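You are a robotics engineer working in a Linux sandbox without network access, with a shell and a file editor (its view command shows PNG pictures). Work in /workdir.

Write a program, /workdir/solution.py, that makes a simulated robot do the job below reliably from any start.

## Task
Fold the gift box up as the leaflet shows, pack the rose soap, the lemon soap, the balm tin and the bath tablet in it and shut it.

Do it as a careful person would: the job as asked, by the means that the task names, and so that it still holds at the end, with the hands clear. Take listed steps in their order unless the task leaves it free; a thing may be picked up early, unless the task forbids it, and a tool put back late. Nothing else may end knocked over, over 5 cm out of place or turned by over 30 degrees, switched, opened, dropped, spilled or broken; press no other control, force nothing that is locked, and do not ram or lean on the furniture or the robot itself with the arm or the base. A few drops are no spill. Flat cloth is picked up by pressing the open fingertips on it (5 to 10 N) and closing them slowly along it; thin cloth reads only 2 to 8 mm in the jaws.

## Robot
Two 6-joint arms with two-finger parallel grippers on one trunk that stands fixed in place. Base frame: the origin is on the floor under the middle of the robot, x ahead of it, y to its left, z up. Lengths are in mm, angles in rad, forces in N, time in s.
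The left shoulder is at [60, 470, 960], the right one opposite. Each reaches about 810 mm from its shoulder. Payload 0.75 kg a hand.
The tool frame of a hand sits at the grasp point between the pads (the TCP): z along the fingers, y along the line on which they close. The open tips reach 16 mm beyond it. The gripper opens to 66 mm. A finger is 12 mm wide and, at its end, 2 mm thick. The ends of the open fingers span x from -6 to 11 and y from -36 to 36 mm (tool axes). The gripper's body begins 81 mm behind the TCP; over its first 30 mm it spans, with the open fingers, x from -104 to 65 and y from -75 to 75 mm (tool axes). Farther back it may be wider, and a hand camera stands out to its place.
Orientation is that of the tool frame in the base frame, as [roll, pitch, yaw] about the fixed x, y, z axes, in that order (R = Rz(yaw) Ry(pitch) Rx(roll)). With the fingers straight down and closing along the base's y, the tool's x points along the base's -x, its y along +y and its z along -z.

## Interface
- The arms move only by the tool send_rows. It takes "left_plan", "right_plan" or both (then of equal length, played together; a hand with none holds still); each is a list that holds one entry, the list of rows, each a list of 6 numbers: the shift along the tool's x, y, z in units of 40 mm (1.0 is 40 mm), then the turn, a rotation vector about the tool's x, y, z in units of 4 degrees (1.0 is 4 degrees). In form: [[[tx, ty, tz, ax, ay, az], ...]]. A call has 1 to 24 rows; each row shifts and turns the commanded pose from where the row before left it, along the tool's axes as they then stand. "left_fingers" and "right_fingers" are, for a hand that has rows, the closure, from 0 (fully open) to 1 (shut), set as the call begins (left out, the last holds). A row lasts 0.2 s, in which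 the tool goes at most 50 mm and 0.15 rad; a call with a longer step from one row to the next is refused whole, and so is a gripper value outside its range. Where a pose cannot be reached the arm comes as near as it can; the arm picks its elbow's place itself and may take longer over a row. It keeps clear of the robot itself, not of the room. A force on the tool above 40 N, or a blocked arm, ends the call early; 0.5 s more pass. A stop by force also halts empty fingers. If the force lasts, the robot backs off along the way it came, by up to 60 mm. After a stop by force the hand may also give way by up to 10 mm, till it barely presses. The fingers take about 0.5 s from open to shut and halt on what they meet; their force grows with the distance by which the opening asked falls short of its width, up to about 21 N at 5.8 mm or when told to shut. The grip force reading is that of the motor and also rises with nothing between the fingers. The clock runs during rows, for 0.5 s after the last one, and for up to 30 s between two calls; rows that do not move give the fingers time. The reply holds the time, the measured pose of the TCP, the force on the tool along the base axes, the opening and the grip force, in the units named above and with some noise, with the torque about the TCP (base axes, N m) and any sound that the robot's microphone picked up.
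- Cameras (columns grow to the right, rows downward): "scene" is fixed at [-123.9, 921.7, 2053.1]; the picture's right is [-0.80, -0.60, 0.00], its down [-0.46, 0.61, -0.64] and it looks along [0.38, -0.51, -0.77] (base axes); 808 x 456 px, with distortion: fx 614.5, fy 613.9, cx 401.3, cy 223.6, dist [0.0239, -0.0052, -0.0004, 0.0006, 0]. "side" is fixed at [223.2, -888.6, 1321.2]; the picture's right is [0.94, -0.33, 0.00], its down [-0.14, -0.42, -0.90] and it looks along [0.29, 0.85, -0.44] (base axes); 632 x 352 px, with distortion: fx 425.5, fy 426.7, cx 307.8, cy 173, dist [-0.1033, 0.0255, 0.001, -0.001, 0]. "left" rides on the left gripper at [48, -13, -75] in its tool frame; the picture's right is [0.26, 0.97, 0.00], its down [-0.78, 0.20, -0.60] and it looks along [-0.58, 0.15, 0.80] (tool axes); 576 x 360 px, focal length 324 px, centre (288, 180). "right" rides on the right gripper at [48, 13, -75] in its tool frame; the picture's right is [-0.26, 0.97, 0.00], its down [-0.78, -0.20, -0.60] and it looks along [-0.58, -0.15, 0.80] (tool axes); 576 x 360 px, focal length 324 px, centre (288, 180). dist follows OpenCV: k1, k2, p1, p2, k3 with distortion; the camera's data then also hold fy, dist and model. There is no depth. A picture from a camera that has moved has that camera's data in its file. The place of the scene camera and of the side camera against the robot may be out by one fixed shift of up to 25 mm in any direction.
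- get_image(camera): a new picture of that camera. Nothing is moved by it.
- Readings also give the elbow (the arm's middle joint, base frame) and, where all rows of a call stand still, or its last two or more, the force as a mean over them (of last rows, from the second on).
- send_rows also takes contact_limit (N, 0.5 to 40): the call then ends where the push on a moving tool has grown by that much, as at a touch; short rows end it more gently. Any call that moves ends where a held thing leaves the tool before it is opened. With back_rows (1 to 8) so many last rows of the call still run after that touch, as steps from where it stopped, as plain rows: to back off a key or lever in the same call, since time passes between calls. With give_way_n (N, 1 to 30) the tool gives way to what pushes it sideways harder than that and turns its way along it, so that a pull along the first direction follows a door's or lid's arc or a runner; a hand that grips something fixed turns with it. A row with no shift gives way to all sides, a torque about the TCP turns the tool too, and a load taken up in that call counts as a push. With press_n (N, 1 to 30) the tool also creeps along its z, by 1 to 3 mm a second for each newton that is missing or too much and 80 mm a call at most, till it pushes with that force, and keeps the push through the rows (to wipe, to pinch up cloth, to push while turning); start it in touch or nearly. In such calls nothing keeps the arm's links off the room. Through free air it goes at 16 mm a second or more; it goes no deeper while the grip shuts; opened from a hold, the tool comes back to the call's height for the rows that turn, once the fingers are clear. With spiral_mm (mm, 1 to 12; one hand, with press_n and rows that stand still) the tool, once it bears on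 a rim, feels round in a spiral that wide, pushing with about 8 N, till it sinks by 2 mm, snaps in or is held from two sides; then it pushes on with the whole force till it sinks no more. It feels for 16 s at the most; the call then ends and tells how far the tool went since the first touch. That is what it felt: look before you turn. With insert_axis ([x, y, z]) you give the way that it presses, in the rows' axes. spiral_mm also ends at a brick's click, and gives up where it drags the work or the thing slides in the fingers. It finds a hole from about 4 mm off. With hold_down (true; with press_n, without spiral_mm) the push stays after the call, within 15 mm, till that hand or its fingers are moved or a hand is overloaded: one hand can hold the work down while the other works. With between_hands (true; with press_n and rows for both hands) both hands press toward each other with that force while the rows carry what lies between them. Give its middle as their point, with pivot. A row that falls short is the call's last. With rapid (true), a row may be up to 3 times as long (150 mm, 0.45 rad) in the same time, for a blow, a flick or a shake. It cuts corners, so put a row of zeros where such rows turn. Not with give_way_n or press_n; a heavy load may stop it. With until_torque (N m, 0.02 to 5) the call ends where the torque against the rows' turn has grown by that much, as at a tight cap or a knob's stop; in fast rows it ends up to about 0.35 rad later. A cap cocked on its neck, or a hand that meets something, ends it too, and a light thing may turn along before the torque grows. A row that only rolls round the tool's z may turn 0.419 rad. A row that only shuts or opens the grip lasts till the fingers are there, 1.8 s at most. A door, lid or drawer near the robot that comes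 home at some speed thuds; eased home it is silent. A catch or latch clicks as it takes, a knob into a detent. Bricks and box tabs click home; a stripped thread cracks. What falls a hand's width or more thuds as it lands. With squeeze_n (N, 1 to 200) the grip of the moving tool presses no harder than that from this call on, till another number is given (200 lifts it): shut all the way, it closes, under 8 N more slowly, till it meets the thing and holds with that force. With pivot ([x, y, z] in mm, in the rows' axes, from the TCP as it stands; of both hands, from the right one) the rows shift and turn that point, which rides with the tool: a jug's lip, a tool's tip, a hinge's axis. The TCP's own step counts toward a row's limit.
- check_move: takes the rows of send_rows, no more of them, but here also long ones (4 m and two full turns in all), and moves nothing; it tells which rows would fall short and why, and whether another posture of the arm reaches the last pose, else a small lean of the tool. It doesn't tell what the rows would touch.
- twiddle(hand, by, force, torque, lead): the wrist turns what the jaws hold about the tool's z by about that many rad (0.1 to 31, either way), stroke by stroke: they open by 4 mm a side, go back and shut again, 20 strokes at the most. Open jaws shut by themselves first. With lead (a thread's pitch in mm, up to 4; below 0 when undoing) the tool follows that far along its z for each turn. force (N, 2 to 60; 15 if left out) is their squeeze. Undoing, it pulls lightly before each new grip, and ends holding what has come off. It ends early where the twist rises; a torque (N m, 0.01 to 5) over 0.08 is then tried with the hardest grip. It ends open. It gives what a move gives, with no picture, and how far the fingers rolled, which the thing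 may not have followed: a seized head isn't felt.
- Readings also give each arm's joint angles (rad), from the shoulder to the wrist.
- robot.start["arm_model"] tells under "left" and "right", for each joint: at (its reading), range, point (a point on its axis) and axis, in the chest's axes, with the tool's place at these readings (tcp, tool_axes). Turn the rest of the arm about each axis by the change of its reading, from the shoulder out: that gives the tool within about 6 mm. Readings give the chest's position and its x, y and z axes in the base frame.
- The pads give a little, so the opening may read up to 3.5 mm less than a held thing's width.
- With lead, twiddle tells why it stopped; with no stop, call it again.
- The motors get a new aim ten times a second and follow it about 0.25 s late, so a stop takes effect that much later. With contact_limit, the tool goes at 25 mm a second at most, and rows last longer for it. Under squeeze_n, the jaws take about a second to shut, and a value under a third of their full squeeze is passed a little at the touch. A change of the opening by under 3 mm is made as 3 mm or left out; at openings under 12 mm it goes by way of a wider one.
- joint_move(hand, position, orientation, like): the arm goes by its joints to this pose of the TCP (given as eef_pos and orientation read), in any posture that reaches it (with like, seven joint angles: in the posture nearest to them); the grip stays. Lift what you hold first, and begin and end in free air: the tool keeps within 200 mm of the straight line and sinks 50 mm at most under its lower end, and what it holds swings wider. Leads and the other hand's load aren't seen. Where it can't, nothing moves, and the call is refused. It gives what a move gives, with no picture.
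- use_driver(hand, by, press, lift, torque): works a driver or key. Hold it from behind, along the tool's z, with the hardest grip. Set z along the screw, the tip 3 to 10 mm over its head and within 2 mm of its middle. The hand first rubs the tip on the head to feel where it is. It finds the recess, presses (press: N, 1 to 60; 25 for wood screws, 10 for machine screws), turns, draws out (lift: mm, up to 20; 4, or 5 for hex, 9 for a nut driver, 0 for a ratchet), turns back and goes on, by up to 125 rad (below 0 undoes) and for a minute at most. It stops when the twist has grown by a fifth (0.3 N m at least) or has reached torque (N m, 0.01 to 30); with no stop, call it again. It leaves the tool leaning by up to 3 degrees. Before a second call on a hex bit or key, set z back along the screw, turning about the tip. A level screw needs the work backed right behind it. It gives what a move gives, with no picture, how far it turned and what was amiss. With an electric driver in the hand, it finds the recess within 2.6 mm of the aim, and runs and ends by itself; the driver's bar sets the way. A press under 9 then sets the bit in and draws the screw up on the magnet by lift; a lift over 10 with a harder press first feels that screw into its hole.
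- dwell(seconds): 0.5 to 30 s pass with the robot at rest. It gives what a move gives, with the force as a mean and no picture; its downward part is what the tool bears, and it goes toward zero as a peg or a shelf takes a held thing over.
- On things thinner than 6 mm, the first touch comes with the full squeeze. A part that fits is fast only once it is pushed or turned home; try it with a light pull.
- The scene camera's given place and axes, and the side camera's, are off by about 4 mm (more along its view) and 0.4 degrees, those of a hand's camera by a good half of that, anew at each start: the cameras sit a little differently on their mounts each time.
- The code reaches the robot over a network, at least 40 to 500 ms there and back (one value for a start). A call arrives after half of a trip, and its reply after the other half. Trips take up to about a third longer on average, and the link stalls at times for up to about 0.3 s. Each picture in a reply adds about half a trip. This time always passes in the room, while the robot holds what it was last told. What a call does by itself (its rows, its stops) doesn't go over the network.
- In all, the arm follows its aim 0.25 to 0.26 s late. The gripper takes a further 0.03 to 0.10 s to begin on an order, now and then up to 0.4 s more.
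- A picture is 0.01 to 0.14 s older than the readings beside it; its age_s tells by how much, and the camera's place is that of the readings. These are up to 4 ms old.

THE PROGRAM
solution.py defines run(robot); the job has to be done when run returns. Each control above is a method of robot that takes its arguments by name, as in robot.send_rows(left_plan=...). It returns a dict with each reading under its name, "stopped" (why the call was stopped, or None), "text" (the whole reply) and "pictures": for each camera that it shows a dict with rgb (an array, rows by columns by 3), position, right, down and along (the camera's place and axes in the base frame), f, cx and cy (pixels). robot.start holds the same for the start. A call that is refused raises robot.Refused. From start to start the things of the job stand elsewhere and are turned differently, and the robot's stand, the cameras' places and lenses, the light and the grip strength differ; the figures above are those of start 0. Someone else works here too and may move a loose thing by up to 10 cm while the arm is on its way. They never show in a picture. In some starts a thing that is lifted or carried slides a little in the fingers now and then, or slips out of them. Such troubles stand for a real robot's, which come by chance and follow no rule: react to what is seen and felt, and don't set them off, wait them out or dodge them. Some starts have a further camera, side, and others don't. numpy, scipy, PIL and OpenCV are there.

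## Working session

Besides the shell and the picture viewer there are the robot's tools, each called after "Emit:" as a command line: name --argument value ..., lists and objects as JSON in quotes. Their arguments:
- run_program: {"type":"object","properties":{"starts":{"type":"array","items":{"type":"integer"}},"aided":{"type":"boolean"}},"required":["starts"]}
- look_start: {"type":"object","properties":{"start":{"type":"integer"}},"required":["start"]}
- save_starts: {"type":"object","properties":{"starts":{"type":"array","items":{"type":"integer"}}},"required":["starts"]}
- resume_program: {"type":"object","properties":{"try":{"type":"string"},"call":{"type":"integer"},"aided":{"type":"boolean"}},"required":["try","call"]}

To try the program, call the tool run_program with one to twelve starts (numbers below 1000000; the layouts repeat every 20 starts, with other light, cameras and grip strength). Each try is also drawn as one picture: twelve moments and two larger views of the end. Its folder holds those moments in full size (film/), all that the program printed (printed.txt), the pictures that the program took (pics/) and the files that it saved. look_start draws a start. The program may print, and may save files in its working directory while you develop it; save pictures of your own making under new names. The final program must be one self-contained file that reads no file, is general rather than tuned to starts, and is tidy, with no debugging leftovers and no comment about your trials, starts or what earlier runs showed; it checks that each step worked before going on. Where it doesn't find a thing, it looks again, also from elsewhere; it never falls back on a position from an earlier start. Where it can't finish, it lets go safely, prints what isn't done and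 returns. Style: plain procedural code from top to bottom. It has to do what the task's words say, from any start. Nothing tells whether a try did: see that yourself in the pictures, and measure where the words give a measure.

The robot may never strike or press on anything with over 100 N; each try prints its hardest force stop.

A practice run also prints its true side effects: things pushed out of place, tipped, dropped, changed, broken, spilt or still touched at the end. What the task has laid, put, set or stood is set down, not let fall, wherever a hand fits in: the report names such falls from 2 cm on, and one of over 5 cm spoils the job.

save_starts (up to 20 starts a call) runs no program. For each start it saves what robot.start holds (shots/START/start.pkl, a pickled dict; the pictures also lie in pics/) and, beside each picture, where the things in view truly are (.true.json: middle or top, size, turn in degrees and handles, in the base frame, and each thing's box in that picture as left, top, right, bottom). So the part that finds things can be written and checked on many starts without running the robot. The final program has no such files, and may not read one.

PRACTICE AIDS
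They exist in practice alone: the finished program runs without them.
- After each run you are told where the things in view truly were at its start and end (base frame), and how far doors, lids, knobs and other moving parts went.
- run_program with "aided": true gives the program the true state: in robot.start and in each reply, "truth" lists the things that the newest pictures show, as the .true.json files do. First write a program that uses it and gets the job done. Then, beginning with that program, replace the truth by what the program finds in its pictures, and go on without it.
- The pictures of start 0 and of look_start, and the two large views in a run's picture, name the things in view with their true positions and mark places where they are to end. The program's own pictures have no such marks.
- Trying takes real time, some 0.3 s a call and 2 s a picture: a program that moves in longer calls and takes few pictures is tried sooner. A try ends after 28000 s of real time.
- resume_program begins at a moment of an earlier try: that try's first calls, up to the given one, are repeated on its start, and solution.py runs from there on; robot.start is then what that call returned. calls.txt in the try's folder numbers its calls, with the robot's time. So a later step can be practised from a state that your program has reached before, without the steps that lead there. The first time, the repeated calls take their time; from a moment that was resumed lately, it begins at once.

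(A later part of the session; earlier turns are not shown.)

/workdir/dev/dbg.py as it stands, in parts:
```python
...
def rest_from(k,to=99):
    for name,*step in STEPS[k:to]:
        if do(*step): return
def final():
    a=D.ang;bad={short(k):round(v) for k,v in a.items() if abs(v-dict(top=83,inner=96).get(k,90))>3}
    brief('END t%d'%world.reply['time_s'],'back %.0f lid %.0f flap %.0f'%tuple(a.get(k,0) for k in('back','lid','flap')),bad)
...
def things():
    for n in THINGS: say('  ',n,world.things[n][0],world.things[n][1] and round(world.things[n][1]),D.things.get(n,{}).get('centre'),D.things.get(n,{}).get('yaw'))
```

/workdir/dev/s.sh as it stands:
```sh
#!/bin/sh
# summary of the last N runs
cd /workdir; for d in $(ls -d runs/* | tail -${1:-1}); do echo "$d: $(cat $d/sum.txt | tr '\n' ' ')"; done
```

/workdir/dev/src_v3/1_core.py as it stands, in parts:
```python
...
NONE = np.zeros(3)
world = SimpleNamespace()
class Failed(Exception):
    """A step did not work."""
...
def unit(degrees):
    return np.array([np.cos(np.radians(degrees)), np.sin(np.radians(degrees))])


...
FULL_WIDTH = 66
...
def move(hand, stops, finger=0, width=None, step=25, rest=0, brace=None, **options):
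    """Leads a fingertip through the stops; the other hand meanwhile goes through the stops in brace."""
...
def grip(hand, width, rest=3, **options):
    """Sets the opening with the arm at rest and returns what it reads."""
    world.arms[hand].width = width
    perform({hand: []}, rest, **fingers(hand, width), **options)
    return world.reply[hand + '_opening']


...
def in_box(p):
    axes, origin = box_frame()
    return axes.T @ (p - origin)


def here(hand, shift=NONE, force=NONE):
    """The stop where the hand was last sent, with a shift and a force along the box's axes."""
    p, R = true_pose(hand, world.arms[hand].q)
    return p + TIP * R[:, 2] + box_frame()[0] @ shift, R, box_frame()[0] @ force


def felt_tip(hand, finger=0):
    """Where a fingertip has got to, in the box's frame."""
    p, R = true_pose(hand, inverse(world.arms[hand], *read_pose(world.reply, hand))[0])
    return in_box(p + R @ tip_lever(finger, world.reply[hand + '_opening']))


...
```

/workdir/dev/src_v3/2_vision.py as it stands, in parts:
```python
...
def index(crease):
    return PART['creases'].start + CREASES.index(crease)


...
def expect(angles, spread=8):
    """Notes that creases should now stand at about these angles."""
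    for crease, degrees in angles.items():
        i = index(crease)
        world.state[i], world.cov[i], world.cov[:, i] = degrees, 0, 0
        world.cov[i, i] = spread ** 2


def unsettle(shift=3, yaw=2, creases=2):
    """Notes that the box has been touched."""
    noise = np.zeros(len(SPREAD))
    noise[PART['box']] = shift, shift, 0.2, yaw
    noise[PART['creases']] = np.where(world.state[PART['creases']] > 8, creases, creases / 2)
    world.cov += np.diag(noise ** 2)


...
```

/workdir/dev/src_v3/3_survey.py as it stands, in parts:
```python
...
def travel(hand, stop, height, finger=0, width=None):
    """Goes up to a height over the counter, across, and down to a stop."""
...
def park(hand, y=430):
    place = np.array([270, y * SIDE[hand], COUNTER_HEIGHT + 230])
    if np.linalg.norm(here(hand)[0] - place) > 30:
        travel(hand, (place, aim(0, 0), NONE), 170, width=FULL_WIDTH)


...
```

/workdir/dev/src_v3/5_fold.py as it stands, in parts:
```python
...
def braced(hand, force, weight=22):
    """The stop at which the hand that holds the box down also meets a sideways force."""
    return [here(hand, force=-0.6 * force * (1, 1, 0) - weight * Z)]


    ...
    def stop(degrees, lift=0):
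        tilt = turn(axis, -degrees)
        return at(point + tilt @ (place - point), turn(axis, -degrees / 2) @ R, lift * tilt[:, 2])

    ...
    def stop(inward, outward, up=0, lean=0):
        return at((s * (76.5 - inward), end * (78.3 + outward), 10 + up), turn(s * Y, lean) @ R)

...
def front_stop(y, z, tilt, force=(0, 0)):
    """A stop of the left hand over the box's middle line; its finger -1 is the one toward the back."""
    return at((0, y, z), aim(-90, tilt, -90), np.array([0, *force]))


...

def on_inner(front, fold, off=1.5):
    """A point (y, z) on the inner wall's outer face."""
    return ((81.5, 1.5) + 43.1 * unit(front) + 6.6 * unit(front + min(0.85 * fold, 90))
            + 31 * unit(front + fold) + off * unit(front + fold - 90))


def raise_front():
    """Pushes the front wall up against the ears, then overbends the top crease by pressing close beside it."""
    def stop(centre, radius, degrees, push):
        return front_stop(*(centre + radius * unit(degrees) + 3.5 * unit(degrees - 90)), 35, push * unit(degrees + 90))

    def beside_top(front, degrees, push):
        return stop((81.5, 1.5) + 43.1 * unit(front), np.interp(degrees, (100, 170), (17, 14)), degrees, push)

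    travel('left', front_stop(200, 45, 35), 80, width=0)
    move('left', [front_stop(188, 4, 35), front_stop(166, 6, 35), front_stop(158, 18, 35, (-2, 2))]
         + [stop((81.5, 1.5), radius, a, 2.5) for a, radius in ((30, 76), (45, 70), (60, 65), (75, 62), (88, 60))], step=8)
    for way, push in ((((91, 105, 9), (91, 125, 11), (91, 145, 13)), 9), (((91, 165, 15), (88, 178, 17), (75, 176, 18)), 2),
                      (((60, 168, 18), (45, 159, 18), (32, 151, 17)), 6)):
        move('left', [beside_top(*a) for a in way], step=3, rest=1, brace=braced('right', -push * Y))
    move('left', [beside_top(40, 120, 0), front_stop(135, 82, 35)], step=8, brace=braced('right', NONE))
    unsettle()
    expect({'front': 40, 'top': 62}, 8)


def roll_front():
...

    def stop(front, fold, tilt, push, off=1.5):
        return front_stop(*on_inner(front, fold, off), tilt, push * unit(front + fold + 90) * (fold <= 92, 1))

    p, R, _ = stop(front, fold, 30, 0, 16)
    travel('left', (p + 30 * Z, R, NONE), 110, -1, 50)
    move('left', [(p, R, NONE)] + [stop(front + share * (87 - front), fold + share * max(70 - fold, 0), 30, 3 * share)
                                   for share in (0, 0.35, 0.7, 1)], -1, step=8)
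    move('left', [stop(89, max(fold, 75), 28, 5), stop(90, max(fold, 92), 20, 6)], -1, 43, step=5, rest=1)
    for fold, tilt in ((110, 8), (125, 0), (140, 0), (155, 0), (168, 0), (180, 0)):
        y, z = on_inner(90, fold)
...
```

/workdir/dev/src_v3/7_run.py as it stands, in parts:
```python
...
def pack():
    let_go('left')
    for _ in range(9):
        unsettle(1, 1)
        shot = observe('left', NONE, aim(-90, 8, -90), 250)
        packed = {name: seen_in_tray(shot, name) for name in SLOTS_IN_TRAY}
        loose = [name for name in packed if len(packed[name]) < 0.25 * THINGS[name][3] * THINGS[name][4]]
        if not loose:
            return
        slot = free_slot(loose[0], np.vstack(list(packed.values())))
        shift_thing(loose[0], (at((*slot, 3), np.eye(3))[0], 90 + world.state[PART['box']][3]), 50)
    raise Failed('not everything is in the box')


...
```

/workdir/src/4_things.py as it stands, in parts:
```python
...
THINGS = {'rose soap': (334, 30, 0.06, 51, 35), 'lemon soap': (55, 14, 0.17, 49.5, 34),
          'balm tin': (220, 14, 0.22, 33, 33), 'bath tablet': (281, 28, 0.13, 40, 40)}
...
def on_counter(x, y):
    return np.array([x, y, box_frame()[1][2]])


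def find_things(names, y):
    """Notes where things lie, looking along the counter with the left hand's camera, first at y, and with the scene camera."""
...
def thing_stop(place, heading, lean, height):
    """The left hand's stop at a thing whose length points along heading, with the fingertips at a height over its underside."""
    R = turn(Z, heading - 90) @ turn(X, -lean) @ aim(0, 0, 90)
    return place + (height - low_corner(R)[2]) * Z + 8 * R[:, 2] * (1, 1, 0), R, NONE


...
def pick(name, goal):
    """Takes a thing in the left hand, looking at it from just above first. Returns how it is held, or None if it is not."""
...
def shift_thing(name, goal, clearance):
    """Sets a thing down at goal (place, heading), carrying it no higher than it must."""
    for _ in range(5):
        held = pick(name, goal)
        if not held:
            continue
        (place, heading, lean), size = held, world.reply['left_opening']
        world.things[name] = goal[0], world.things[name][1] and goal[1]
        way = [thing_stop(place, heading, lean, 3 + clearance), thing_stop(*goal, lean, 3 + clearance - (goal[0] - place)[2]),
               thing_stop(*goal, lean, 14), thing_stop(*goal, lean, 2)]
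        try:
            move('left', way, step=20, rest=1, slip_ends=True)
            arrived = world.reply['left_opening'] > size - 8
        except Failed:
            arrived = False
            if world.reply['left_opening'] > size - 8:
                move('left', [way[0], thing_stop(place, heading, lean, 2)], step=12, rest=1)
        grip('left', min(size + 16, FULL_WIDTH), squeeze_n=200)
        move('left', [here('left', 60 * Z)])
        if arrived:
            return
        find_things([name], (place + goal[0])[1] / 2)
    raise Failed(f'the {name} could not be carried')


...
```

Emit:
run_program --starts '[44,46,48,58,43]' --aided true

```text
start 44: the program ran to its end; ended at 1086 s after 413 calls; force stops 0; side effects: none; picture: runs/109_start44/film.png
truly, at the start (base frame, mm): gift box middle [335.0, -254.0, 839.0], turned -169.0 degrees; rose soap middle [393.0, 54.0, 847.0], turned -87.0 degrees; gift box inside top [335.0, -255.0, 841.0], turned -169.0 degrees; lemon soap middle [304.0, -17.0, 847.0], turned -83.0 degrees; balm tin middle [404.0, -11.0, 847.0], turned 5.0 degrees; bath tablet middle [320.0, 83.0, 847.0], turned -5.0 degrees; gift box front wall middle [316.0, -152.0, 839.0], turned to -0.0 degrees (shut 90.0, open 0.0); gift box left side middle [431.0, -236.0, 839.0], turned to 0.0 degrees (shut 90.0, open 0.0); gift box right side middle [238.0, -272.0, 839.0], turned to 0.0 degrees (shut 90.0, open 0.0); gift box wall top middle [311.0, -128.0, 839.0], turned to 0.0 degrees (shut 90.0, open 0.0); gift box back wall middle [354.0, -355.0, 839.0], turned to -0.0 degrees (shut 90.0, open 0.0); gift box left front ear middle [412.0, -132.0, 839.0], turned to -0.0 degrees (shut 90.0, open 0.0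); gift box inner wall middle [307.0, -104.0, 839.0], turned to 0.0 degrees (shut 90.0, open 0.0); gift box right front ear middle [219.0, -168.0, 839.0], turned to -0.0 degrees (shut 90.0, open 0.0); gift box left back ear middle [450.0, -336.0, 839.0], turned to 0.0 degrees (shut 90.0, open 0.0); gift box leaflet middle [586.0, -166.0, 977.0], turned -90.0 degrees
truly, at the end (base frame, mm): gift box middle [343.0, 42.0, 839.0], turned -180.0 degrees; rose soap middle [372.0, 9.0, 850.0], turned -90.0 degrees; gift box inside top [343.0, 40.0, 841.0], turned -180.0 degrees; lemon soap middle [312.0, 2.0, 850.0], turned -90.0 degrees; balm tin middle [312.0, 67.0, 850.0], turned 7.0 degrees; bath tablet middle [373.0, 67.0, 850.0], turned -7.0 degrees; wax pot's bail middle [525.0, -580.0, 899.0], turned to -0.0 degrees (shut 0.0, open 180.0); gift box wall top middle [342.0, 121.0, 883.0], turned to 89.8 degrees (shut 90.0, open 0.0); gift box right front ear middle [293.0, 120.0, 861.0], turned to 89.5 degrees (shut 90.0, open 0.0); gift box front wall middle [342.0, 124.0, 861.0], turned to 89.3 degrees (shut 90.0, open 0.0); UV steriliser lid middle [549.0, 220.0, 905.0], turned to -0.0 degrees (shut 0.0, open 105.0); gift box inner wall middle [343.0, 117.0, 861.0], turned to 90.1 degrees (shut 90.0, open 0.0); gift box lid flap middle [343.0, 113.0, 865.0], turned to 85.5 degrees (shut 90.0, open 0.0); spectacles middle [580.0, -450.0, 848.0], turned -90.0 degrees; gift box left front ear middle [392.0, 121.0, 861.0], turned to 89.5 degrees (shut 90.0, open 0.0); wax pot middle [560.0, -580.0, 871.0], turned -90.0 degrees
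truly, parts that move: gift box front wall turns from 90 (shut) to 0 (open) degrees: -0 at the start, -0 to 91.9 on the way, 89.3 at the end; gift box left side turns from 90 (shut) to 0 (open) degrees: 0 at the start, 0 to 159.7 on the way, 89 at the end; gift box right side turns from 90 (shut) to 0 (open) degrees: 0 at the start, 0 to 157.6 on the way, 89.1 at the end; gift box wall top turns from 90 (shut) to 0 (open) degrees: 0 at the start, 0 to 119.8 on the way, 89.8 at the end; gift box back wall turns from 90 (shut) to 0 (open) degrees: -0 at the start, -1.5 to 90.6 on the way, 86.9 at the end; gift box left front ear turns from 90 (shut) to 0 (open) degrees: -0 at the start, -74.4 to 168.8 on the way, 89.5 at the end; gift box inner wall turns from 90 (shut) to 0 (open) degrees: 0 at the start, 0 to 99.6 on the way, 90.1 at the end; gift box right front ear turns from 90 (shut) to 0 (open) degrees: -0 at the start, -68.1 to 165.1 on the way, 89.5 at the end
The box is folded, packed and shut.

start 46: the program ran to its end; ended at 1090 s after 467 calls; force stops 0; side effects: none; picture: runs/109_start46/film.png
truly, at the start (base frame, mm): gift box middle [366.0, -205.0, 839.0], turned -176.0 degrees; rose soap middle [400.0, 134.0, 847.0], turned -86.0 degrees; gift box inside top [366.0, -207.0, 841.0], turned -176.0 degrees; lemon soap middle [323.0, 42.0, 847.0], turned -84.0 degrees; balm tin middle [392.0, 39.0, 847.0], turned 3.0 degrees; bath tablet middle [321.0, 109.0, 847.0], turned 4.0 degrees; UV steriliser start button middle [493.0, 200.0, 868.0], slid to -0.0 (shut 0.0, open 2.0); gift box back wall middle [374.0, -308.0, 839.0], turned to -0.0 degrees (shut 90.0, open 0.0); gift box right side middle [268.0, -212.0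, 839.0], turned to 0.0 degrees (shut 90.0, open 0.0); gift box right back ear middle [276.0, -314.0, 839.0], turned to 0.0 degrees (shut 90.0, open 0.0); gift box inner wall middle [355.0, -53.0, 839.0], turned to 0.0 degrees (shut 90.0, open 0.0); gift box left side middle [464.0, -198.0, 839.0], turned to 0.0 degrees (shut 90.0, open 0.0); gift box front wall middle [359.0, -102.0, 839.0], turned to -0.0 degrees (shut 90.0, open 0.0); gift box left back ear middle [471.0, -300.0, 839.0], turned to 0.0 degrees (shut 90.0, open 0.0); gift box wall top middle [357.0, -77.0, 839.0], turned to 0.0 degrees (shut 90.0, open 0.0); gift box right front ear middle [261.0, -107.0, 839.0], turned to -0.0 degrees (shut 90.0, open 0.0)
truly, at the end (base frame, mm): gift box middle [342.0, 40.0, 839.0], turned -180.0 degrees; rose soap middle [371.0, 11.0, 850.0], turned -89.0 degrees; gift box inside top [342.0, 39.0, 841.0], turned -180.0 degrees; lemon soap middle [310.0, 7.0, 850.0], turned -90.0 degrees; balm tin middle [310.0, 68.0, 850.0], turned 5.0 degrees; bath tablet middle [371.0, 69.0, 850.0], turned 7.0 degrees; wax pot's bail middle [525.0, -530.0, 899.0], turned to -0.0 degrees (shut 0.0, open 180.0); UV steriliser lid middle [549.0, 270.0, 905.0], turned to -0.0 degrees (shut 0.0, open 105.0); gift box wall top middle [342.0, 119.0, 883.0], turned to 87.3 degrees (shut 90.0, open 0.0); wax pot middle [560.0, -530.0, 871.0], turned -90.0 degrees; gift box right front ear middle [292.0, 118.0, 861.0], turned to 89.5 degrees (shut 90.0, open 0.0); UV steriliser start button middle [493.0, 200.0, 868.0], slid to -0.0 (shut 0.0, open 2.0); gift box front wall middle [342.0, 122.0, 861.0], turned to 89.4 degrees (shut 90.0, open 0.0); spectacles middle [580.0, -400.0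, 848.0], turned -90.0 degrees; gift box inner wall middle [342.0, 116.0, 862.0], turned to 93.2 degrees (shut 90.0, open 0.0); UV steriliser middle [550.0, 270.0, 868.0], turned -90.0 degrees
truly, parts that move: UV steriliser start button slides from 0 (shut) to 2 (open) mm: -0 at the start, -0 to -0 on the way, -0 at the end; gift box back wall turns from 90 (shut) to 0 (open) degrees: -0 at the start, -1.5 to 90.6 on the way, 86.8 at the end; gift box right side turns from 90 (shut) to 0 (open) degrees: 0 at the start, 0 to 157.2 on the way, 89 at the end; gift box right back ear turns from 90 (shut) to 0 (open) degrees: 0 at the start, -60.6 to 164.7 on the way, 89.3 at the end; gift box inner wall turns from 90 (shut) to 0 (open) degrees: 0 at the start, 0 to 110.6 on the way, 93.2 at the end; gift box left side turns from 90 (shut) to 0 (open) degrees: 0 at the start, 0 to 159.6 on the way, 89 at the end; gift box front wall turns from 90 (shut) to 0 (open) degrees: -0 at the start, -0 to 91.2 on the way, 89.4 at the end; gift box left back ear turns from 90 (shut) to 0 (open) degrees: 0 at the start, -69.3 to 170 on the way, 89.3 at the end
The box is folded, packed and shut.

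start 48: the program ran to its end; ended at 1023 s after 410 calls; force stops 0; side effects: none; picture: runs/109_start48/film.png
truly, at the start (base frame, mm): gift box middle [506.0, -102.0, 839.0], turned -174.0 degrees; rose soap middle [534.0, 238.0, 847.0], turned -75.0 degrees; gift box inside top [507.0, -104.0, 841.0], turned -174.0 degrees; lemon soap middle [446.0, 140.0, 847.0], turned -83.0 degrees; balm tin middle [543.0, 137.0, 847.0], turned -11.0 degrees; bath tablet middle [454.0, 218.0, 847.0], turned -18.0 degrees; gift box right front ear middle [398.0, -7.0, 839.0], turned to -0.0 degrees (shut 90.0, open 0.0); gift box inner wall middle [491.0, 50.0, 839.0], turned to 0.0 degrees (shut 90.0, open 0.0); gift box wall top middle [494.0, 25.0, 839.0], turned to 0.0 degrees (shut 90.0, open 0.0); gift box right side middle [409.0, -112.0, 839.0], turned to 0.0 degrees (shut 90.0, open 0.0); gift box front wall middle [496.0, 1.0, 839.0], turned to -0.0 degrees (shut 90.0, open 0.0); gift box right back ear middle [419.0, -214.0, 839.0], turned to 0.0 degrees (shut 90.0, open 0.0); gift box left front ear middle [593.0, 12.0, 839.0], turned to -0.0 degrees (shut 90.0, open 0.0); gift box back wall middle [517.0, -205.0, 839.0], turned to -0.0 degrees (shut 90.0, open 0.0); gift box right lid wing middle [439.0, -314.0, 839.0], turned to 0.0 degrees (shut 90.0, open 0.0); UV steriliser start button middle [644.0, 300.0, 868.0], slid to -0.0 (shut 0.0, open 2.0)
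truly, at the end (base frame, mm): gift box middle [444.0, 48.0, 839.0], turned -179.0 degrees; rose soap middle [473.0, 14.0, 850.0], turned -89.0 degrees; gift box inside top [444.0, 46.0, 841.0], turned -179.0 degrees; lemon soap middle [413.0, 15.0, 850.0], turned -89.0 degrees; balm tin middle [412.0, 73.0, 850.0], turned -8.0 degrees; bath tablet middle [471.0, 73.0, 850.0], turned -17.0 degrees; gift box right front ear middle [392.0, 125.0, 861.0], turned to 89.5 degrees (shut 90.0, open 0.0); gift box wall top middle [442.0, 126.0, 883.0], turned to 90.0 degrees (shut 90.0, open 0.0); gift box front wall middle [442.0, 130.0, 861.0], turned to 89.3 degrees (shut 90.0, open 0.0); gift box inner wall middle [442.0, 122.0, 861.0], turned to 89.1 degrees (shut 90.0, open 0.0); gift box lid flap middle [442.0, 118.0, 864.0], turned to 86.1 degrees (shut 90.0, open 0.0); gift box left front ear middle [491.0, 127.0, 861.0], turned to 89.5 degrees (shut 90.0, open 0.0); wax pot's bail middle [675.0, -430.0, 899.0], turned to -0.0 degrees (shut 0.0, open 180.0)
truly, parts that move: gift box right front ear turns from 90 (shut) to 0 (open) degrees: -0 at the start, -71.5 to 163.9 on the way, 89.5 at the end; gift box inner wall turns from 90 (shut) to 0 (open) degrees: 0 at the start, 0 to 98.1 on the way, 89.1 at the end; gift box wall top turns from 90 (shut) to 0 (open) degrees: 0 at the start, 0 to 119.1 on the way, 90 at the end; gift box right side turns from 90 (shut) to 0 (open) degrees: 0 at the start, 0 to 158.7 on the way, 89.2 at the end; gift box front wall turns from 90 (shut) to 0 (open) degrees: -0 at the start, -0 to 92.3 on the way, 89.3 at the end; gift box right back ear turns from 90 (shut) to 0 (open) degrees: 0 at the start, -66.9 to 168.7 on the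 way, 89.3 at the end; gift box left front ear turns from 90 (shut) to 0 (open) degrees: -0 at the start, -45.1 to 163.6 on the way, 89.5 at the end; gift box back wall turns from 90 (shut) to 0 (open) degrees: -0 at the start, -1.4 to 90.6 on the way, 87 at the end
The box is folded, packed and shut.

start 58: the program ran to its end; ended at 1087 s after 436 calls; force stops 1, the hardest at 40 N; side effects: none; picture: runs/109_start58/film.png
truly, at the start (base frame, mm): gift box middle [397.0, -53.0, 839.0], turned 172.0 degrees; rose soap middle [425.0, 254.0, 847.0], turned -86.0 degrees; gift box inside top [397.0, -55.0, 841.0], turned 172.0 degrees; lemon soap middle [360.0, 174.0, 847.0], turned -72.0 degrees; balm tin middle [441.0, 183.0, 847.0], turned -8.0 degrees; bath tablet middle [340.0, 270.0, 847.0], turned -29.0 degrees; gift box right side middle [300.0, -40.0, 839.0], turned to 0.0 degrees (shut 90.0, open 0.0); gift box right back ear middle [286.0, -141.0, 839.0], turned to 0.0 degrees (shut 90.0, open 0.0); gift box back wall middle [383.0, -155.0, 839.0], turned to -0.0 degrees (shut 90.0, open 0.0); gift box right front ear middle [314.0, 65.0, 839.0], turned to -0.0 degrees (shut 90.0, open 0.0); gift box right lid wing middle [281.0, -243.0, 839.0], turned to 0.0 degrees (shut 90.0, open 0.0); UV steriliser start button middle [544.0, 350.0, 868.0], slid to -0.0 (shut 0.0, open 2.0); gift box front wall middle [411.0, 49.0, 839.0], turned to -0.0 degrees (shut 90.0, open 0.0); gift box wall top middle [414.0, 74.0, 839.0], turned to 0.0 degrees (shut 90.0, open 0.0); gift box lid middle [369.0, -252.0, 839.0], turned to 0.0 degrees (shut 90.0, open 0.0); UV steriliser lid middle [599.0, 420.0, 905.0], turned to -0.0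 degrees (shut 0.0, open 105.0)
truly, at the end (base frame, mm): gift box middle [391.0, 39.0, 839.0], turned -180.0 degrees; rose soap middle [422.0, 9.0, 850.0], turned -90.0 degrees; gift box inside top [391.0, 38.0, 841.0], turned -180.0 degrees; lemon soap middle [358.0, 8.0, 850.0], turned -90.0 degrees; balm tin middle [360.0, 65.0, 850.0], turned -8.0 degrees; bath tablet middle [420.0, 67.0, 850.0], turned -28.0 degrees; UV steriliser start button middle [544.0, 350.0, 868.0], slid to -0.0 (shut 0.0, open 2.0); wax pot's bail middle [575.0, -380.0, 899.0], turned to -0.0 degrees (shut 0.0, open 180.0); UV steriliser lid middle [599.0, 420.0, 905.0], turned to -0.0 degrees (shut 0.0, open 105.0); gift box wall top middle [391.0, 118.0, 883.0], turned to 86.0 degrees (shut 90.0, open 0.0); gift box right front ear middle [341.0, 117.0, 861.0], turned to 89.5 degrees (shut 90.0, open 0.0); UV steriliser middle [600.0, 420.0, 868.0], turned -90.0 degrees; gift box front wall middle [390.0, 121.0, 861.0], turned to 89.4 degrees (shut 90.0, open 0.0); gift box inner wall middle [391.0, 115.0, 862.0], turned to 94.6 degrees (shut 90.0, open 0.0); gift box lid flap middle [391.0, 111.0, 865.0], turned to 87.2 degrees (shut 90.0, open 0.0); wax pot middle [610.0, -380.0, 871.0], turned -90.0 degrees
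truly, parts that move: gift box right side turns from 90 (shut) to 0 (open) degrees: 0 at the start, 0 to 150.3 on the way, 89 at the end; gift box right back ear turns from 90 (shut) to 0 (open) degrees: 0 at the start, -47 to 167.1 on the way, 89.4 at the end; gift box back wall turns from 90 (shut) to 0 (open) degrees: -0 at the start, -1.5 to 90.6 on the way, 88.9 at the end; gift box right front ear turns from 90 (shut) to 0 (open) degrees: -0 at the start, -47 to 169 on the way, 89.5 at the end; gift box right lid wing turns from 90 (shut) to 0 (open) degrees: 0 at the start, 0 to 172 on the way, 92.2 at the end; UV steriliser start button slides from 0 (shut) to 2 (open) mm: -0 at the start, -0 to -0 on the way, -0 at the end; gift box front wall turns from 90 (shut) to 0 (open) degrees: -0 at the start, -0 to 91.6 on the way, 89.4 at the end; gift box wall top turns from 90 (shut) to 0 (open) degrees: 0 at the start, 0 to 119.7 on the way, 86 at the end
The box is folded, packed and shut.

start 43: the program ran to its end; ended at 1212 s after 475 calls; force stops 0; side effects: none; picture: runs/109_start43/film.png
truly, at the start (base frame, mm): gift box middle [382.0, -101.0, 839.0], turned -176.0 degrees; rose soap middle [408.0, 237.0, 847.0], turned -88.0 degrees; gift box inside top [382.0, -103.0, 841.0], turned -176.0 degrees; lemon soap middle [317.0, 146.0, 847.0], turned -88.0 degrees; balm tin middle [408.0, 141.0, 847.0], turned 4.0 degrees; bath tablet middle [307.0, 236.0, 847.0], turned -11.0 degrees; UV steriliser start button middle [494.0, 300.0, 868.0], slid to -0.0 (shut 0.0, open 2.0); gift box right side middle [284.0, -107.0, 839.0], turned to 0.0 degrees (shut 90.0, open 0.0); gift box right front ear middle [277.0, -2.0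, 839.0], turned to -0.0 degrees (shut 90.0, open 0.0); UV steriliser lid middle [549.0, 370.0, 905.0], turned to -0.0 degrees (shut 0.0, open 105.0); gift box front wall middle [375.0, 2.0, 839.0], turned to -0.0 degrees (shut 90.0, open 0.0); gift box wall top middle [374.0, 27.0, 839.0], turned to 0.0 degrees (shut 90.0, open 0.0); UV steriliser middle [550.0, 370.0, 868.0], turned -90.0 degrees; gift box inner wall middle [372.0, 52.0, 839.0], turned to 0.0 degrees (shut 90.0, open 0.0); gift box right back ear middle [292.0, -210.0, 839.0], turned to 0.0 degrees (shut 90.0, open 0.0); gift box back wall middle [389.0, -204.0, 839.0], turned to -0.0 degrees (shut 90.0, open 0.0)
truly, at the end (base frame, mm): gift box middle [334.0, -47.0, 839.0], turned 179.0 degrees; rose soap middle [403.0, 288.0, 847.0], turned -90.0 degrees; gift box inside top [334.0, -49.0, 841.0], turned 179.0 degrees; lemon soap middle [321.0, 286.0, 847.0], turned -90.0 degrees; balm tin middle [249.0, 291.0, 847.0], turned 5.0 degrees; bath tablet middle [361.0, 346.0, 847.0], turned -10.0 degrees; gift box lid flap middle [329.0, -342.0, 840.0], turned to 0.0 degrees (shut 90.0, open 0.0); gift box right lid wing middle [242.0, -250.0, 840.0], turned to 0.0 degrees (shut 90.0, open 0.0); gift box lid middle [330.0, -248.0, 840.0], turned to -0.0 degrees (shut 90.0, open 0.0); wax pot's bail middle [525.0, -430.0, 899.0], turned to -0.0 degrees (shut 0.0, open 180.0); gift box left lid wing middle [419.0, -253.0, 840.0], turned to 1.2 degrees (shut 90.0, open 0.0); UV steriliser lid middle [549.0, 370.0, 905.0], turned to -0.0 degrees (shut 0.0, open 105.0); UV steriliser start button middle [494.0, 300.0, 868.0], slid to -0.0 (shut 0.0, open 2.0); wax pot middle [560.0, -430.0, 871.0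], turned -90.0 degrees; UV steriliser middle [550.0, 370.0, 868.0], turned -90.0 degrees; gift box right back ear middle [272.0, -125.0, 868.0], turned to 89.4 degrees (shut 90.0, open 0.0)
truly, parts that move: UV steriliser start button slides from 0 (shut) to 2 (open) mm: -0 at the start, -0 to -0 on the way, -0 at the end; gift box right side turns from 90 (shut) to 0 (open) degrees: 0 at the start, 0 to 155.8 on the way, 70.3 at the end; gift box right front ear turns from 90 (shut) to 0 (open) degrees: -0 at the start, -60.6 to 166.9 on the way, 72.8 at the end; UV steriliser lid turns from 0 (shut) to 105 (open) degrees: -0 at the start, -0 to -0 on the way, -0 at the end; gift box front wall turns from 90 (shut) to 0 (open) degrees: -0 at the start, -0.1 to 91.1 on the way, 13.2 at the end; gift box wall top turns from 90 (shut) to 0 (open) degrees: 0 at the start, -0.1 to 158 on the way, 154.9 at the end; gift box inner wall turns from 90 (shut) to 0 (open) degrees: 0 at the start, -1.6 to 25.6 on the way, 23.3 at the end; gift box right back ear turns from 90 (shut) to 0 (open) degrees: 0 at the start, -60.6 to 167.7 on the way, 89.4 at the end
Stopped, since the front wall would not lock. Not done: the front wall, the back wall, the near wing, the far wing, the flap, packing, shutting
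```

```bash
cd /workdir && sh dev/s.sh 5
```

```text
runs/109_start43: 0@31:f 1@60:pppp 2@93:S 3@127:tS 4@158:EE 5@198:EE 6@475:tRORRORR<325:the front wall would not lock>RRRRRRR<397:the front wall would not lock>RRRRRRR<469:the front wall would not lock> END t1211 back -0 lid 0 flap 0 {'near': 70, 'nfe': 72, 'far': 75, 'front': 13, 'back': 0, 'inner': 24, 'top': 154} 
runs/109_start44: 0@30:f 1@59:pppp 2@92:S 3@126:tS 4@157:EE 5@197:EE 6@244:tRO 7@268:LB 8@289:TC 9@311:TC 10@324:F 11@374:pppp 12@410:UP END t1085 back 87 lid 93 flap 86 {'inner': 90, 'top': 90, 'flap': 86, 'fw': 94} 
runs/109_start46: 0@29:f 1@58:pppp 2@91:S 3@145:t<113:a hand was stopped (out of reach)>tS 4@176:EE 5@216:EE 6@269:tRO 7@293:LB 8@314:TC 9@336:TC 10@349:F 11@420:ppppp<406:row 6 (left hand): the held thing left the tool; the co>fp 12@464:UP END t1090 back 87 lid 93 flap 85 {'back': 87, 'top': 87, 'flap': 85, 'fw': 94} 
runs/109_start48: 0@29:f 1@58:pppp 2@80:S 3@114:tS 4@145:EE 5@185:EE 6@232:tRO 7@256:LB 8@277:TC 9@298:TC 10@311:F 11@372:ppfppp 12@407:UP END t1023 back 88 lid 92 flap 87 {'inner': 90, 'top': 89, 'flap': 87} 
runs/109_start58: 0@29:f 1@51:ppp 2@105:S<82:row 13 (right hand): the force on the tool passed its l> 3@139:tS 4@170:EE 5@210:EE 6@266:tRO 7@291:LB 8@312:TC 9@333:TC 10@346:F 11@397:pppp 12@433:UP END t1087 back 88 lid 91 flap 88 {'fw': 94} 
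```

```bash
cd /workdir && cp -r src dev/src_v3 && sed -n '/checkpoint 6/,$p' runs/109_start43/out.txt | cut -c1-165 | sed -n '10,75p'
```

```text
211 r[-79 -35 23] e[1 1 4] o2 box(338,-41 y0 t1) front=11
212 grip r 44->44.5 near=84
216 r[0 -28 10] e[-2 -2 -1] o0
218 LOOK left n7 hits247 0.77 m0.02 s[146, 142, -83] [336.1 -40.2 838.5   0.1] 
-- raise_front
221 l[0 87 61] e[-3 1 1] o0 box(337,-43 y0 t0) inner=5 top=20 front=71 front=78
222 l[0 70 56] e[-11 -6 1] o0 inner=10 top=43 front=91 nfe=97 ffe=98
223 l[0 79 48] e[-11 4 -5] o0 top=103 inner=6 front=60 nfe=88 ffe=88 near=90 far=90
224 l[0 107 35] e[-13 5 -14] o0 top=119 front=7 nfe=86 ffe=86 near=84 far=85
225 l[0 135 82] e[-2 4 -2] o0 inner=2 top=65 front=28
227 LOOK left n7 hits190 0.70 m0.11 s[78, 54, 6] [336.6 -40.9 838.5  -0.3] front=39/28 top=44/65 inner=5/2
-- roll_front
229 l[0 50 62] e[-2 6 0] o50 inner=4 top=109 front=37
230 l[0 44 46] e[-1 5 9] o43 inner=1 front=51 nfe=105 ffe=103 near=85
231 l[0 45 35] e[-1 10 6] o41 inner=-2 top=118 front=41 ffe=92 nfe=98 far=89
232 l[0 49 28] e[0 17 -19] o37 inner=6 front=5 top=153 ffe=102 nfe=102 far=87
233 l[0 54 22] e[1 14 -14] o31 front=-0 top=158 far=85
234 l[0 60 17] e[1 13 -9] o24 inner=8 near=84
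235 l[0 67 15] e[1 10 -7] o19 inner=10 ffe=105 nfe=104
236 l[0 73 14] e[1 5 -4] o17 inner=7 ffe=102 nfe=102
237 l[0 78 13] e[1 0 5] o0 inner=5 front=3 top=155 ffe=100 nfe=100 far=83
238 grip l 18->17.9 top=150 ffe=97 nfe=97
239 l[0 78 28] e[0 4 2] o18 front=14 top=132 ffe=92 nfe=92
240 grip l 0->0.0
241 l[0 78 12] e[-4 11 -8] o0 inner=26 front=-0 top=154 nfe=110 ffe=110
242 grip l 0->0.0
243 l[0 78 12] e[-4 10 -8] o0
244 grip l 18->17.9 front=2 near=81
245 l[0 78 28] e[3 4 1] o18 inner=14 front=17 top=125 ffe=98 nfe=98 far=81
246 grip l 0->0.0 front=13 ffe=94 nfe=94
247 l[0 78 12] e[-3 14 -8] o0 inner=26 front=-0 top=154 nfe=89 ffe=96
248 grip l 0->0.0
249 l[0 78 12] e[-3 13 -8] o0
250 grip l 18->17.9 front=2 ffe=93 near=80
251 l[0 78 28] e[3 6 2] o18 front=11 ffe=95 nfe=92 near=77 far=78
252 grip l 0->0.0 inner=24 front=13
253 l[0 78 12] e[-2 16 -8] o0 inner=26 front=-0 nfe=89 ffe=86
254 grip l 0->0.0
255 l[0 78 12] e[1 11 -5] o0 front=11 ffe=90 far=76
256 grip l 30->29.9 front=8
257 l[0 78 80] e[4 5 -2] o30 inner=24 nfe=91 front=12
259 LOOK left n7 hits196 0.61 m0.03 s[46, 37, 34] [335.4 -40.9 838.7  -0.6] far=82/76 inner=50/24 front=19/13 top=54/155
-- raise_front
262 l[0 87 61] e[-6 -2 3] o0
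263 l[0 70 56] e[-20 -4 -10] o0
264 l[0 79 48] e[-14 18 -33] o0
265 l[0 107 35] e[-24 1 -19] o0
266 l[0 135 82] e[-2 5 -1] o0
267 l[-129 125 163] e[-1 7 1] o66
268 LOOK left n7 hits209 0.66 m0.02 s[84, 47, 38] [335.7 -40.9 838.8  -0.5] far=80/76 inner=2/24 top=62/155
-- raise_front
271 l[0 87 61] e[-6 -1 4] o0
272 l[0 70 56] e[-21 -4 -11] o0
273 l[0 79 48] e[-19 6 -15] o0 nfe=72 front=-0 ffe=86 near=82
274 l[0 107 35] e[-24 1 -19] o0 front=11 nfe=76 near=74
275 l[0 135 82] e[-2 6 0] o0
277 LOOK left n7 hits151 0.56 m0.11 s[13, 11, -5] [335.4 -39.8 838.7  -0.8] far=80/76 inner=3/24 nfe=90/77 front=35/12 top=34/155
-- roll_front
278 l[0 144 87] e[1 8 1] o51 nfe=77
279 l[0 50 62] e[-5 3 -2] o51
280 l[0 44 46] e[-3 10 -11] o44
281 l[0 45 35] e[-6 14 -21] o40
282 l[0 49 28] e[-5 14 -19] o36
283 l[0 54 22] e[-5 11 -17] o30 front=7 ffe=84
284 l[0 60 17] e[-5 11 -13] o23 front=1 ffe=81
285 l[0 67 15] e[-5 9 -11] o17 far=75
```

```bash
cd /workdir && grep -B7 -A3 -m1 "^FAILED" runs/109_start58/out.txt | cut -c1-190; echo; grep -B5 -A2 "^FAILED" runs/109_start46/out.txt | cut -c1-210
```

```text
67 r[6 -205 6] e[-1 -4 0] o50 box(348,-96 y-2 t0)
68 l[-4 138 75] e[-1 -1 0] o50
69 r[7 -197 76] e[2 -1 -1] o50
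72 LOOK right n1 hits232 0.68 m0.04 s[129] [339.9 -96.6 837.5  -1.6] 
75 l[15 15 10] e[-2 1 -2] o50
77 LOOK right n4 hits176 0.54 m0.02 s[68, 66, -209] [341.1 -97.6 837.5  -1.4] 
-- bend_side near -1
FAILED a hand was stopped (stopped in row 13 (right hand): the force on the tool passed its limit at 40 N (the readings are from after the stop); the commanded pose is now the measured one)
82 r[-48 -62 15] e[-3 -1 5] o50 box(347,-94 y-2 t0) near=101 nbe=-47 near=150 nfe=-47 !!stopped in row 13 (right hand): the force on the tool passed its limit at 40 N (the readings are from 
83 l[12 19 9] e[0 0 0] o50 nbe=-35 nfe=-34
84 l[12 45 79] e[2 -1 2] o50 nbe=-30 near=146 nfe=-29

105 grip r 0->1.9 box(339,-67 y0 t0) near=90
108 l[93 47 10] e[0 1 -1] o14
109 r[-64 -35 72] e[-3 0 0] o2 box(341,-67 y0 t11) near=92 far=11 front=2 back=2
110 l[93 49 79] e[-1 -1 1] o14 box(343,-67 y0 t10) near=90
111 r[-79 -35 23] e[11 3 19] o2 box(344,-66 y-1 t0) near=99 back=0
FAILED a hand was stopped (out of reach)
114 l[92 47 82] e[0 1 0] o14 box(347,-66 y-1 t0) near=84 !!right hand out of reach, approached as far as the arm can: row 1 (row 1: the arm can't take that pose from this posture; short by 0.0 mm and 0.052 rad)
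115 l[92 74 152] e[-1 2 1] o14
--
398 LOOK left n1 hits152 0.86 m0.04 s[-75] [357.7 -33.7 839.9   9.3] 
-- pick bath tablet
400 l[69 397 75] e[2 -2 0] o66 lid=16
402 l[64 372 3] e[1 -1 0] o62
403 grip l 0->40.5
FAILED a hand was stopped (stopped in row 6 (left hand): the held thing left the tool; the commanded pose is now the measured one)
406 l[30 25 7] e[32 307 47] o24 !!stopped in row 6 (left hand): the held thing left the tool; the commanded pose is now the measured one
407 grip l 56->57.0
```

```bash
cd /workdir && for d in runs/10[469]_start*; do echo -n "${d:5} "; grep -A9 -m1 -- "-- raise_front" $d/out.txt | grep -E "l\[0 (79 48|107 35|135 82)\]|LOOK" | sed -E 's/^[0-9]+ //; s/l\[[^]]*\] //; s/ o0//; s/(nfe|ffe|near|far|inner|nbe|fbe)=[-0-9\/]+//g; s/box\([^)]*\)//; s/LOOK.*\]/L/' | tr -s ' ' | tr '\n' '|'; grep -A3 -m1 -- "-- roll_front" $d/out.txt | grep "l\[0 50 62" | sed -E 's/^[0-9]+ //; s/l\[[^]]*\] //; s/(nfe|ffe|near|far|inner|nbe|fbe)=[-0-9\/]+//g; s/ o5.//' | tr -s ' '; done; sed -n '/^38[0-9] \|^39[0-9] /p' runs/109_start46/out.txt | cut -c1-150
```

```text
104_start22 e[-13 -3 -3] top=98 front=74 |e[-13 -3 -3] top=117 front=31 |e[-1 1 0] top=62 front=37 |L top=54/62|e[-3 2 -3] top=78 front=79 
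104_start27 e[-10 2 -4] top=101 front=63 |e[-10 0 -8] top=121 front=19 |e[1 1 1] top=65 front=35|L |e[-1 3 -1] top=83 front=72
104_start32 e[-12 -2 -3] top=99 front=68 |e[-12 -3 -6] top=120 front=22 |e[0 2 1] top=63 front=36|L |e[-1 2 -2] top=81 front=75
104_start33 e[-10 -4 -2] top=98 front=74 |e[-10 -2 -5] top=120 front=25 |e[0 0 -1] top=64 front=37|L |e[-1 1 -4] top=79 front=81 
104_start35 e[-12 1 -5] top=101 front=63 |e[-13 0 -11] top=122 front=14 |e[-1 3 1] top=64 front=33 |L |e[-2 3 -3] top=85 front=70 
104_start39 e[-12 -3 -3] top=99 front=70 |e[-11 -3 -6] top=120 front=23 |e[0 2 0] top=63 front=36|L |e[-3 1 -4] top=78 front=80 
106_start20 e[-11 -4 -2] top=99 front=68 |e[-11 -2 -9] top=123 front=15 |e[0 1 -2] top=64 front=33 |L top=60/64|e[-2 1 -4] top=79 front=79 
106_start25 e[-10 0 -3] top=100 front=68 |e[-9 -1 -6] top=120 front=23 |e[2 2 0] top=63 front=36|L top=56/63|e[0 2 -3] top=80 front=77 
106_start31 e[-12 1 -3] top=100 front=65 |e[-11 -4 -4] top=117 front=27 |e[0 3 2] top=63 front=36|L |e[-3 1 -2] top=80 front=76 
106_start34 e[-10 -2 -2] top=99 front=68 |e[-10 -3 -6] top=121 front=23 |e[-1 0 0] top=64 front=36|L top=60/64|e[-3 0 -3] o49 top=81 front=78 
106_start41 e[-11 -4 -2] top=98 front=75 |e[-11 -4 -2] top=117 front=32 |e[1 0 0] top=62 front=37 |L top=57/62|e[-2 0 -3] top=76 front=82 
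106_start44 e[-10 0 -2] top=100 front=64 |e[-10 0 -8] top=121 front=16 |e[0 2 0] top=65 front=33|L top=61/65|e[-2 1 -3] top=80 front=79 
109_start43 e[-11 4 -5] top=103 front=60 |e[-13 5 -14] top=119 front=7 |e[-2 4 -2] top=65 front=28|L front=39/28 top=44/65 |e[-2 6 0] top=109 front=37
109_start44 e[-11 -4 -2] top=98 front=75 |e[-11 -2 -5] top=120 front=27 |e[0 -1 -1] top=64 front=38|L |e[-2 -1 -2] top=81 front=78 
109_start46 e[-10 -1 -4] top=100 front=66 |e[-10 -1 -10] top=121 front=16 |e[1 2 -1] top=64 front=33|L top=60/64|e[-1 1 -6] top=84 front=76 
109_start48 e[-11 -5 -3] top=98 front=71 |e[-11 -4 -4] top=119 front=24 |e[1 1 1] top=63 front=37|L |e[0 2 -4] top=79 front=79 
109_start58 e[-13 0 -3] top=100 front=67 |e[-13 -2 -6] top=120 front=24 |e[0 1 1] top=64 front=37|L |e[-3 1 -1] top=82 front=73
380 LOOK left n1 hits153 0.83 m0.06 s[-45] [344.1  37.  839.9   0.4] 
383 l[-96 252 3] e[1 -3 1] o62
384 grip l 0->39.7
385 l[-30 25 7] e[1 -1 3] o40 box(361,-33 y8 t0)
386 grip l 56->55.6
389 LOOK left n2 hits112 0.60 m0.07 s[-88, -561] [358.9 -32.6 839.9   8. ] 
392 l[-31 102 8] e[-1 0 -1] o62
393 grip l 0->39.7
395 grip l 56->55.6 box(359,-33 y9 t0)
398 LOOK left n1 hits152 0.86 m0.04 s[-75] [357.7 -33.7 839.9   9.3] 
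```

```bash
cd /workdir && for k in "0 44 46" "0 45 35"; do for d in runs/10[123469]_start*; do grep -A5 -m1 -- "-- roll_front" $d/out.txt | grep "l\[$k" | sed -E 's/.*e\[-?[0-9]+ (-?[0-9]+) (-?[0-9]+)\].*/\1,\2/' | tr '\n' ' '; done; echo; done; sed -n '/^def fit/,$p' src/2_vision.py | sed -n '/^def look/,$p'
```

```text
2,-6 3,-4 5,-3 2,-6 3,-4 4,-4 3,-4 2,-6 2,-5 2,-4 4,-4 5,-3 3,-3 3,-5 5,-4 2,-5 3,-4 4,-3 5,-5 1,-4 1,-5 2,-5 5,9 2,-5 4,-5 3,-4 4,-5 
3,-17 1,1 3,-3 2,3 2,3 2,-1 2,-1 2,-4 1,2 1,-1 2,1 7,-10 2,0 3,1 3,-1 2,3 1,3 3,-2 5,-4 0,4 2,2 2,4 10,6 2,-1 2,-1 2,1 2,-2 
def look(name, guesses=({},), reach=16):
    """Takes a picture and learns from it, trying each guess at the creases. Returns None if the card is not made out."""
    shot, priors = take_picture(name), []
    expect(world.locked, 1)
    for guess in guesses:
        priors.append(world.state.copy())
        priors[-1][[index(crease) for crease in guess]] = list(guess.values())
    result = max((fit(shot, prior, world.cov, reach) for prior in priors), key=lambda result: result.score)
    if not trusted(result) or result.misfit > 0.14:
        cov = world.cov.copy()
        cov[PART['box'], PART['box']] += np.diag([50, 50, 0, 15]) ** 2
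        again = max((fit(shot, prior, cov, 25, search(shot, prior, 140 if name in HANDS else 320, range(-40, 41, 4))) for prior in priors),
                    key=lambda result: result.score)
        result = again if again.score > result.score + 15 else result
    if not trusted(result):
        return None
    world.state, world.cov, world.panel_hits = result.state, result.cov, result.panel_hits
    shot.camera, shot.misfit = camera_pose(shot, world.state), result.misfit
    forget_sway()
    return shot


def calibrate_mount(hand, shots):
    """Learns how the camera sits on the hand from where the open fingertips show."""
    arm = world.arms[hand]
    light = np.minimum(np.max([shot.light for shot in shots], 0), 130)
    shifts = np.mgrid[-26:26:0.5, -26:26:0.5].reshape(2, -1).T

    def corners(state):
        error = state[PART[hand]]
        camera = arm.camera_place + error[9:12], rot(error[12:]) @ arm.camera_axes
        return project(shots[0], camera, FINGER_CORNER * [(1, -1, 1), (1, 1, 1)]).ravel()

    expected, J = jacobian(corners, world.state, [hand])
    offsets = []
    for finger, corner in zip((-1, 1), expected.reshape(2, 2)):
        outline, score = corner + FINGER_OUTLINE[finger * SIDE[hand]] * (SIDE[hand], 1), 0
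        for a, b in zip(outline, outline[1:]):
            normal = finger * np.array([a[1] - b[1], b[0] - a[0]]) / np.linalg.norm(b - a)
            path = shifts[:, None] + a + np.linspace(0.1, 0.9, 10)[:, None] * (b - a)
            score = score + np.sum(sample(light, path + 1.2 * normal) - sample(light, path - 1.2 * normal), 1)
        offsets.extend(shifts[np.argmax(score)])
    spread = J @ world.cov @ J.T + 0.8 ** 2 * np.eye(4)
    if offsets @ np.linalg.solve(spread, offsets) < 30:
        gain = world.cov @ J.T @ np.linalg.inv(spread)
        world.state, world.cov = world.state + gain @ offsets, world.cov - gain @ J @ world.cov
```

```bash
cd /workdir && python3 - <<'E'
p='src/5_fold.py';s=open(p).read()
s=s.replace('''def on_inner(front, fold, off=1.5):''','''def on_inner(front, fold, off=1.5, along=31):''').replace("+ 31 * unit(front + fold) + off","+ along * unit(front + fold) + off")
s=s.replace('''                      (((60, 168, 18), (45, 159, 18), (32, 151, 17)), 6)):
        move('left', [beside_top(*a) for a in way], step=3, rest=1, brace=braced('right', -push * Y))
''','''                      (((62, 169, 18), (52, 163, 18)), 6), (((42, 157, 18),), 6), (((32, 151, 17),), 6)):
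        move('left', [beside_top(*a) for a in way], step=3, rest=1, brace=braced('right', -push * Y))
        if felt_tip('left')[2] < 33:
            break
''')
s=s.replace('''    def stop(front, fold, tilt, push, off=1.5):
        return front_stop(*on_inner(front, fold, off), tilt, push * unit(front + fold + 90) * (fold <= 92, 1))

    p, R, _ = stop(front, fold, 30, 0, 16)
    travel('left', (p + 30 * Z, R, NONE), 110, -1, 50)
    move('left', [(p, R, NONE)] + [stop(front + share * (87 - front), fold + share * max(70 - fold, 0), 30, 3 * share)
                                   for share in (0, 0.35, 0.7, 1)], -1, step=8)
    move('left', [stop(89, max(fold, 75), 28, 5), stop(90, max(fold, 92), 20, 6)], -1, 43, step=5, rest=1)
''','''    def stop(front, fold, tilt, push, off=1.5, along=31):
        return front_stop(*on_inner(front, fold, off, along), tilt, push * unit(front + fold + 90) * (fold <= 92, 1))

    p, R, _ = stop(front, fold, 30, 0, 16, 20)
    travel('left', (p + 40 * Z, R, NONE), 110, -1, 50)
    move('left', [(p, R, NONE)] + [stop(front + share * (87 - front), fold + share * max(70 - fold, 0), 30, 3 * share, 1.5, along)
                                   for share, along in ((0, 20), (0.35, 19), (0.7, 22), (1, 28))], -1, step=8)
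    move('left', [stop(89, max(fold, 75), 28, 5), stop(90, max(fold, 92), 20, 6)], -1, 43, step=5, rest=1)
    if felt_tip('left', -1)[2] > on_inner(90, max(fold, 92))[1] + 4:  # the finger has slipped over the edge
        move('left', [front_stop(60, 90, 20)], -1, step=8)
        unsettle()
        expect(dict(front=35, top=65), 10)
        return
''')
open(p,'w').write(s)
p='src/4_things.py';s=open(p).read()
a=s.index("        try:\n            move('left', way");b=s.index("        grip('left', min(size + 16")
s=s[:a]+'''        try:
            move('left', way, step=20, rest=1, slip_ends=True)
            arrived = world.reply['left_opening'] > size - 8 and felt_tip('left')[2] < in_box(way[-1][0])[2] + 11
        except Failed:
            arrived = False
        if not arrived and world.reply['left_opening'] > size - 8:
            move('left', [here('left', clearance * Z), way[0], thing_stop(place, heading, lean, 2)], step=12, rest=1)
'''+s[b:]
open(p,'w').write(s)
E
sed -n '/^def shift_thing/,/^def clear/p' src/4_things.py; grep -A3 -h "grip l 0->[34]" runs/10[69]*/out.txt | grep -E "l\[" | grep -vE "l\[-?[0-9]+ -?[0-9]+ [0-9]{2,}\]" | sed -E 's/.*e\[-?[0-9]+ -?[0-9]+ (-?[0-9]+)\].*/\1/' | sort -n | uniq -c | tr '\n' ' '
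```

```text
def shift_thing(name, goal, clearance):
    """Sets a thing down at goal (place, heading), carrying it no higher than it must."""
    for _ in range(5):
        held = pick(name, goal)
        if not held:
            continue
        (place, heading, lean), size = held, world.reply['left_opening']
        world.things[name] = goal[0], world.things[name][1] and goal[1]
        way = [thing_stop(place, heading, lean, 3 + clearance), thing_stop(*goal, lean, 3 + clearance - (goal[0] - place)[2]),
               thing_stop(*goal, lean, 14), thing_stop(*goal, lean, 2)]
        try:
            move('left', way, step=20, rest=1, slip_ends=True)
            arrived = world.reply['left_opening'] > size - 8 and felt_tip('left')[2] < in_box(way[-1][0])[2] + 11
        except Failed:
            arrived = False
        if not arrived and world.reply['left_opening'] > size - 8:
            move('left', [here('left', clearance * Z), way[0], thing_stop(place, heading, lean, 2)], step=12, rest=1)
        grip('left', min(size + 16, FULL_WIDTH), squeeze_n=200)
        move('left', [here('left', 60 * Z)])
        if arrived:
            return
        find_things([name], (place + goal[0])[1] / 2)
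    raise Failed(f'the {name} could not be carried')


def clear_things(line):
      1 -2       7 -1      12 0       4 1       5 2       1 3       1 6       1 47 
```

```bash
cd /workdir && python3 - <<'E'
p='src/4_things.py';s=open(p).read()
a=s.index("def shift_thing")
s=s[:a]+'''def shift_thing(name, goal, clearance):
    """Tries once to set a thing down at goal (place, heading), carrying it no higher than it must, and notes where it ends."""
    held = pick(name, goal)
    if not held:
        return
    (place, heading, lean), size = held, world.reply['left_opening']
    way = [thing_stop(place, heading, lean, 3 + clearance), thing_stop(*goal, lean, 3 + clearance - (goal[0] - place)[2]),
           thing_stop(*goal, lean, 14), thing_stop(*goal, lean, 2)]
    try:
        move('left', way, step=20, rest=1, slip_ends=True)
        landed = felt_tip('left')[2] < in_box(way[-1][0])[2] + 11
    except Failed:
        landed = False
    kept = world.reply['left_opening'] > size - 8
    if kept and not landed:
        move('left', [here('left', clearance * Z), way[0], thing_stop(place, heading, lean, 2)], step=12, rest=1)
    grip('left', min(size + 16, FULL_WIDTH), squeeze_n=200)
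    move('left', [here('left', 60 * Z)])
    if kept and landed:
        world.things[name] = goal[0], None if world.things[name][1] is None else goal[1]
    else:
        find_things([name], (place + goal[0])[1] / 2)


def clear_things(line):
    """Puts the things that lie where the box is to be folded beyond a line on the left."""
    spots = [on_counter(world.edge + x, line + y) for x, y in ((200, 25), (160, 80), (120, 25), (45, 25), (80, 80), (160, 25), (82, 25))]
    for _ in range(12):
        in_the_way = [name for name in THINGS if world.things[name][0][1] < line]
        if not in_the_way:
            park('left')
            return
        name = max(in_the_way, key=lambda name: world.things[name][0][1])
        others = np.array([world.things[other][0] for other in THINGS if other != name])
        shift_thing(name, (max(spots, key=lambda p: min(np.linalg.norm(others - p, axis=1).min(), 60)), 90), 27)
    raise Failed('no room could be made for folding')


'''
open(p,'w').write(s)
p='src/7_run.py';s=open(p).read()
s=s.replace("    for _ in range(9):\n        unsettle(1, 1)","    for _ in range(12):\n        unsettle(1, 1)")
open(p,'w').write(s)
E
sh dev/b.sh runs/109_start43/ck_6.pkl <<'E'
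def test(robot):
    D.tries=1;rest_from(6,7);final()
E
```

```text
(no output)
```

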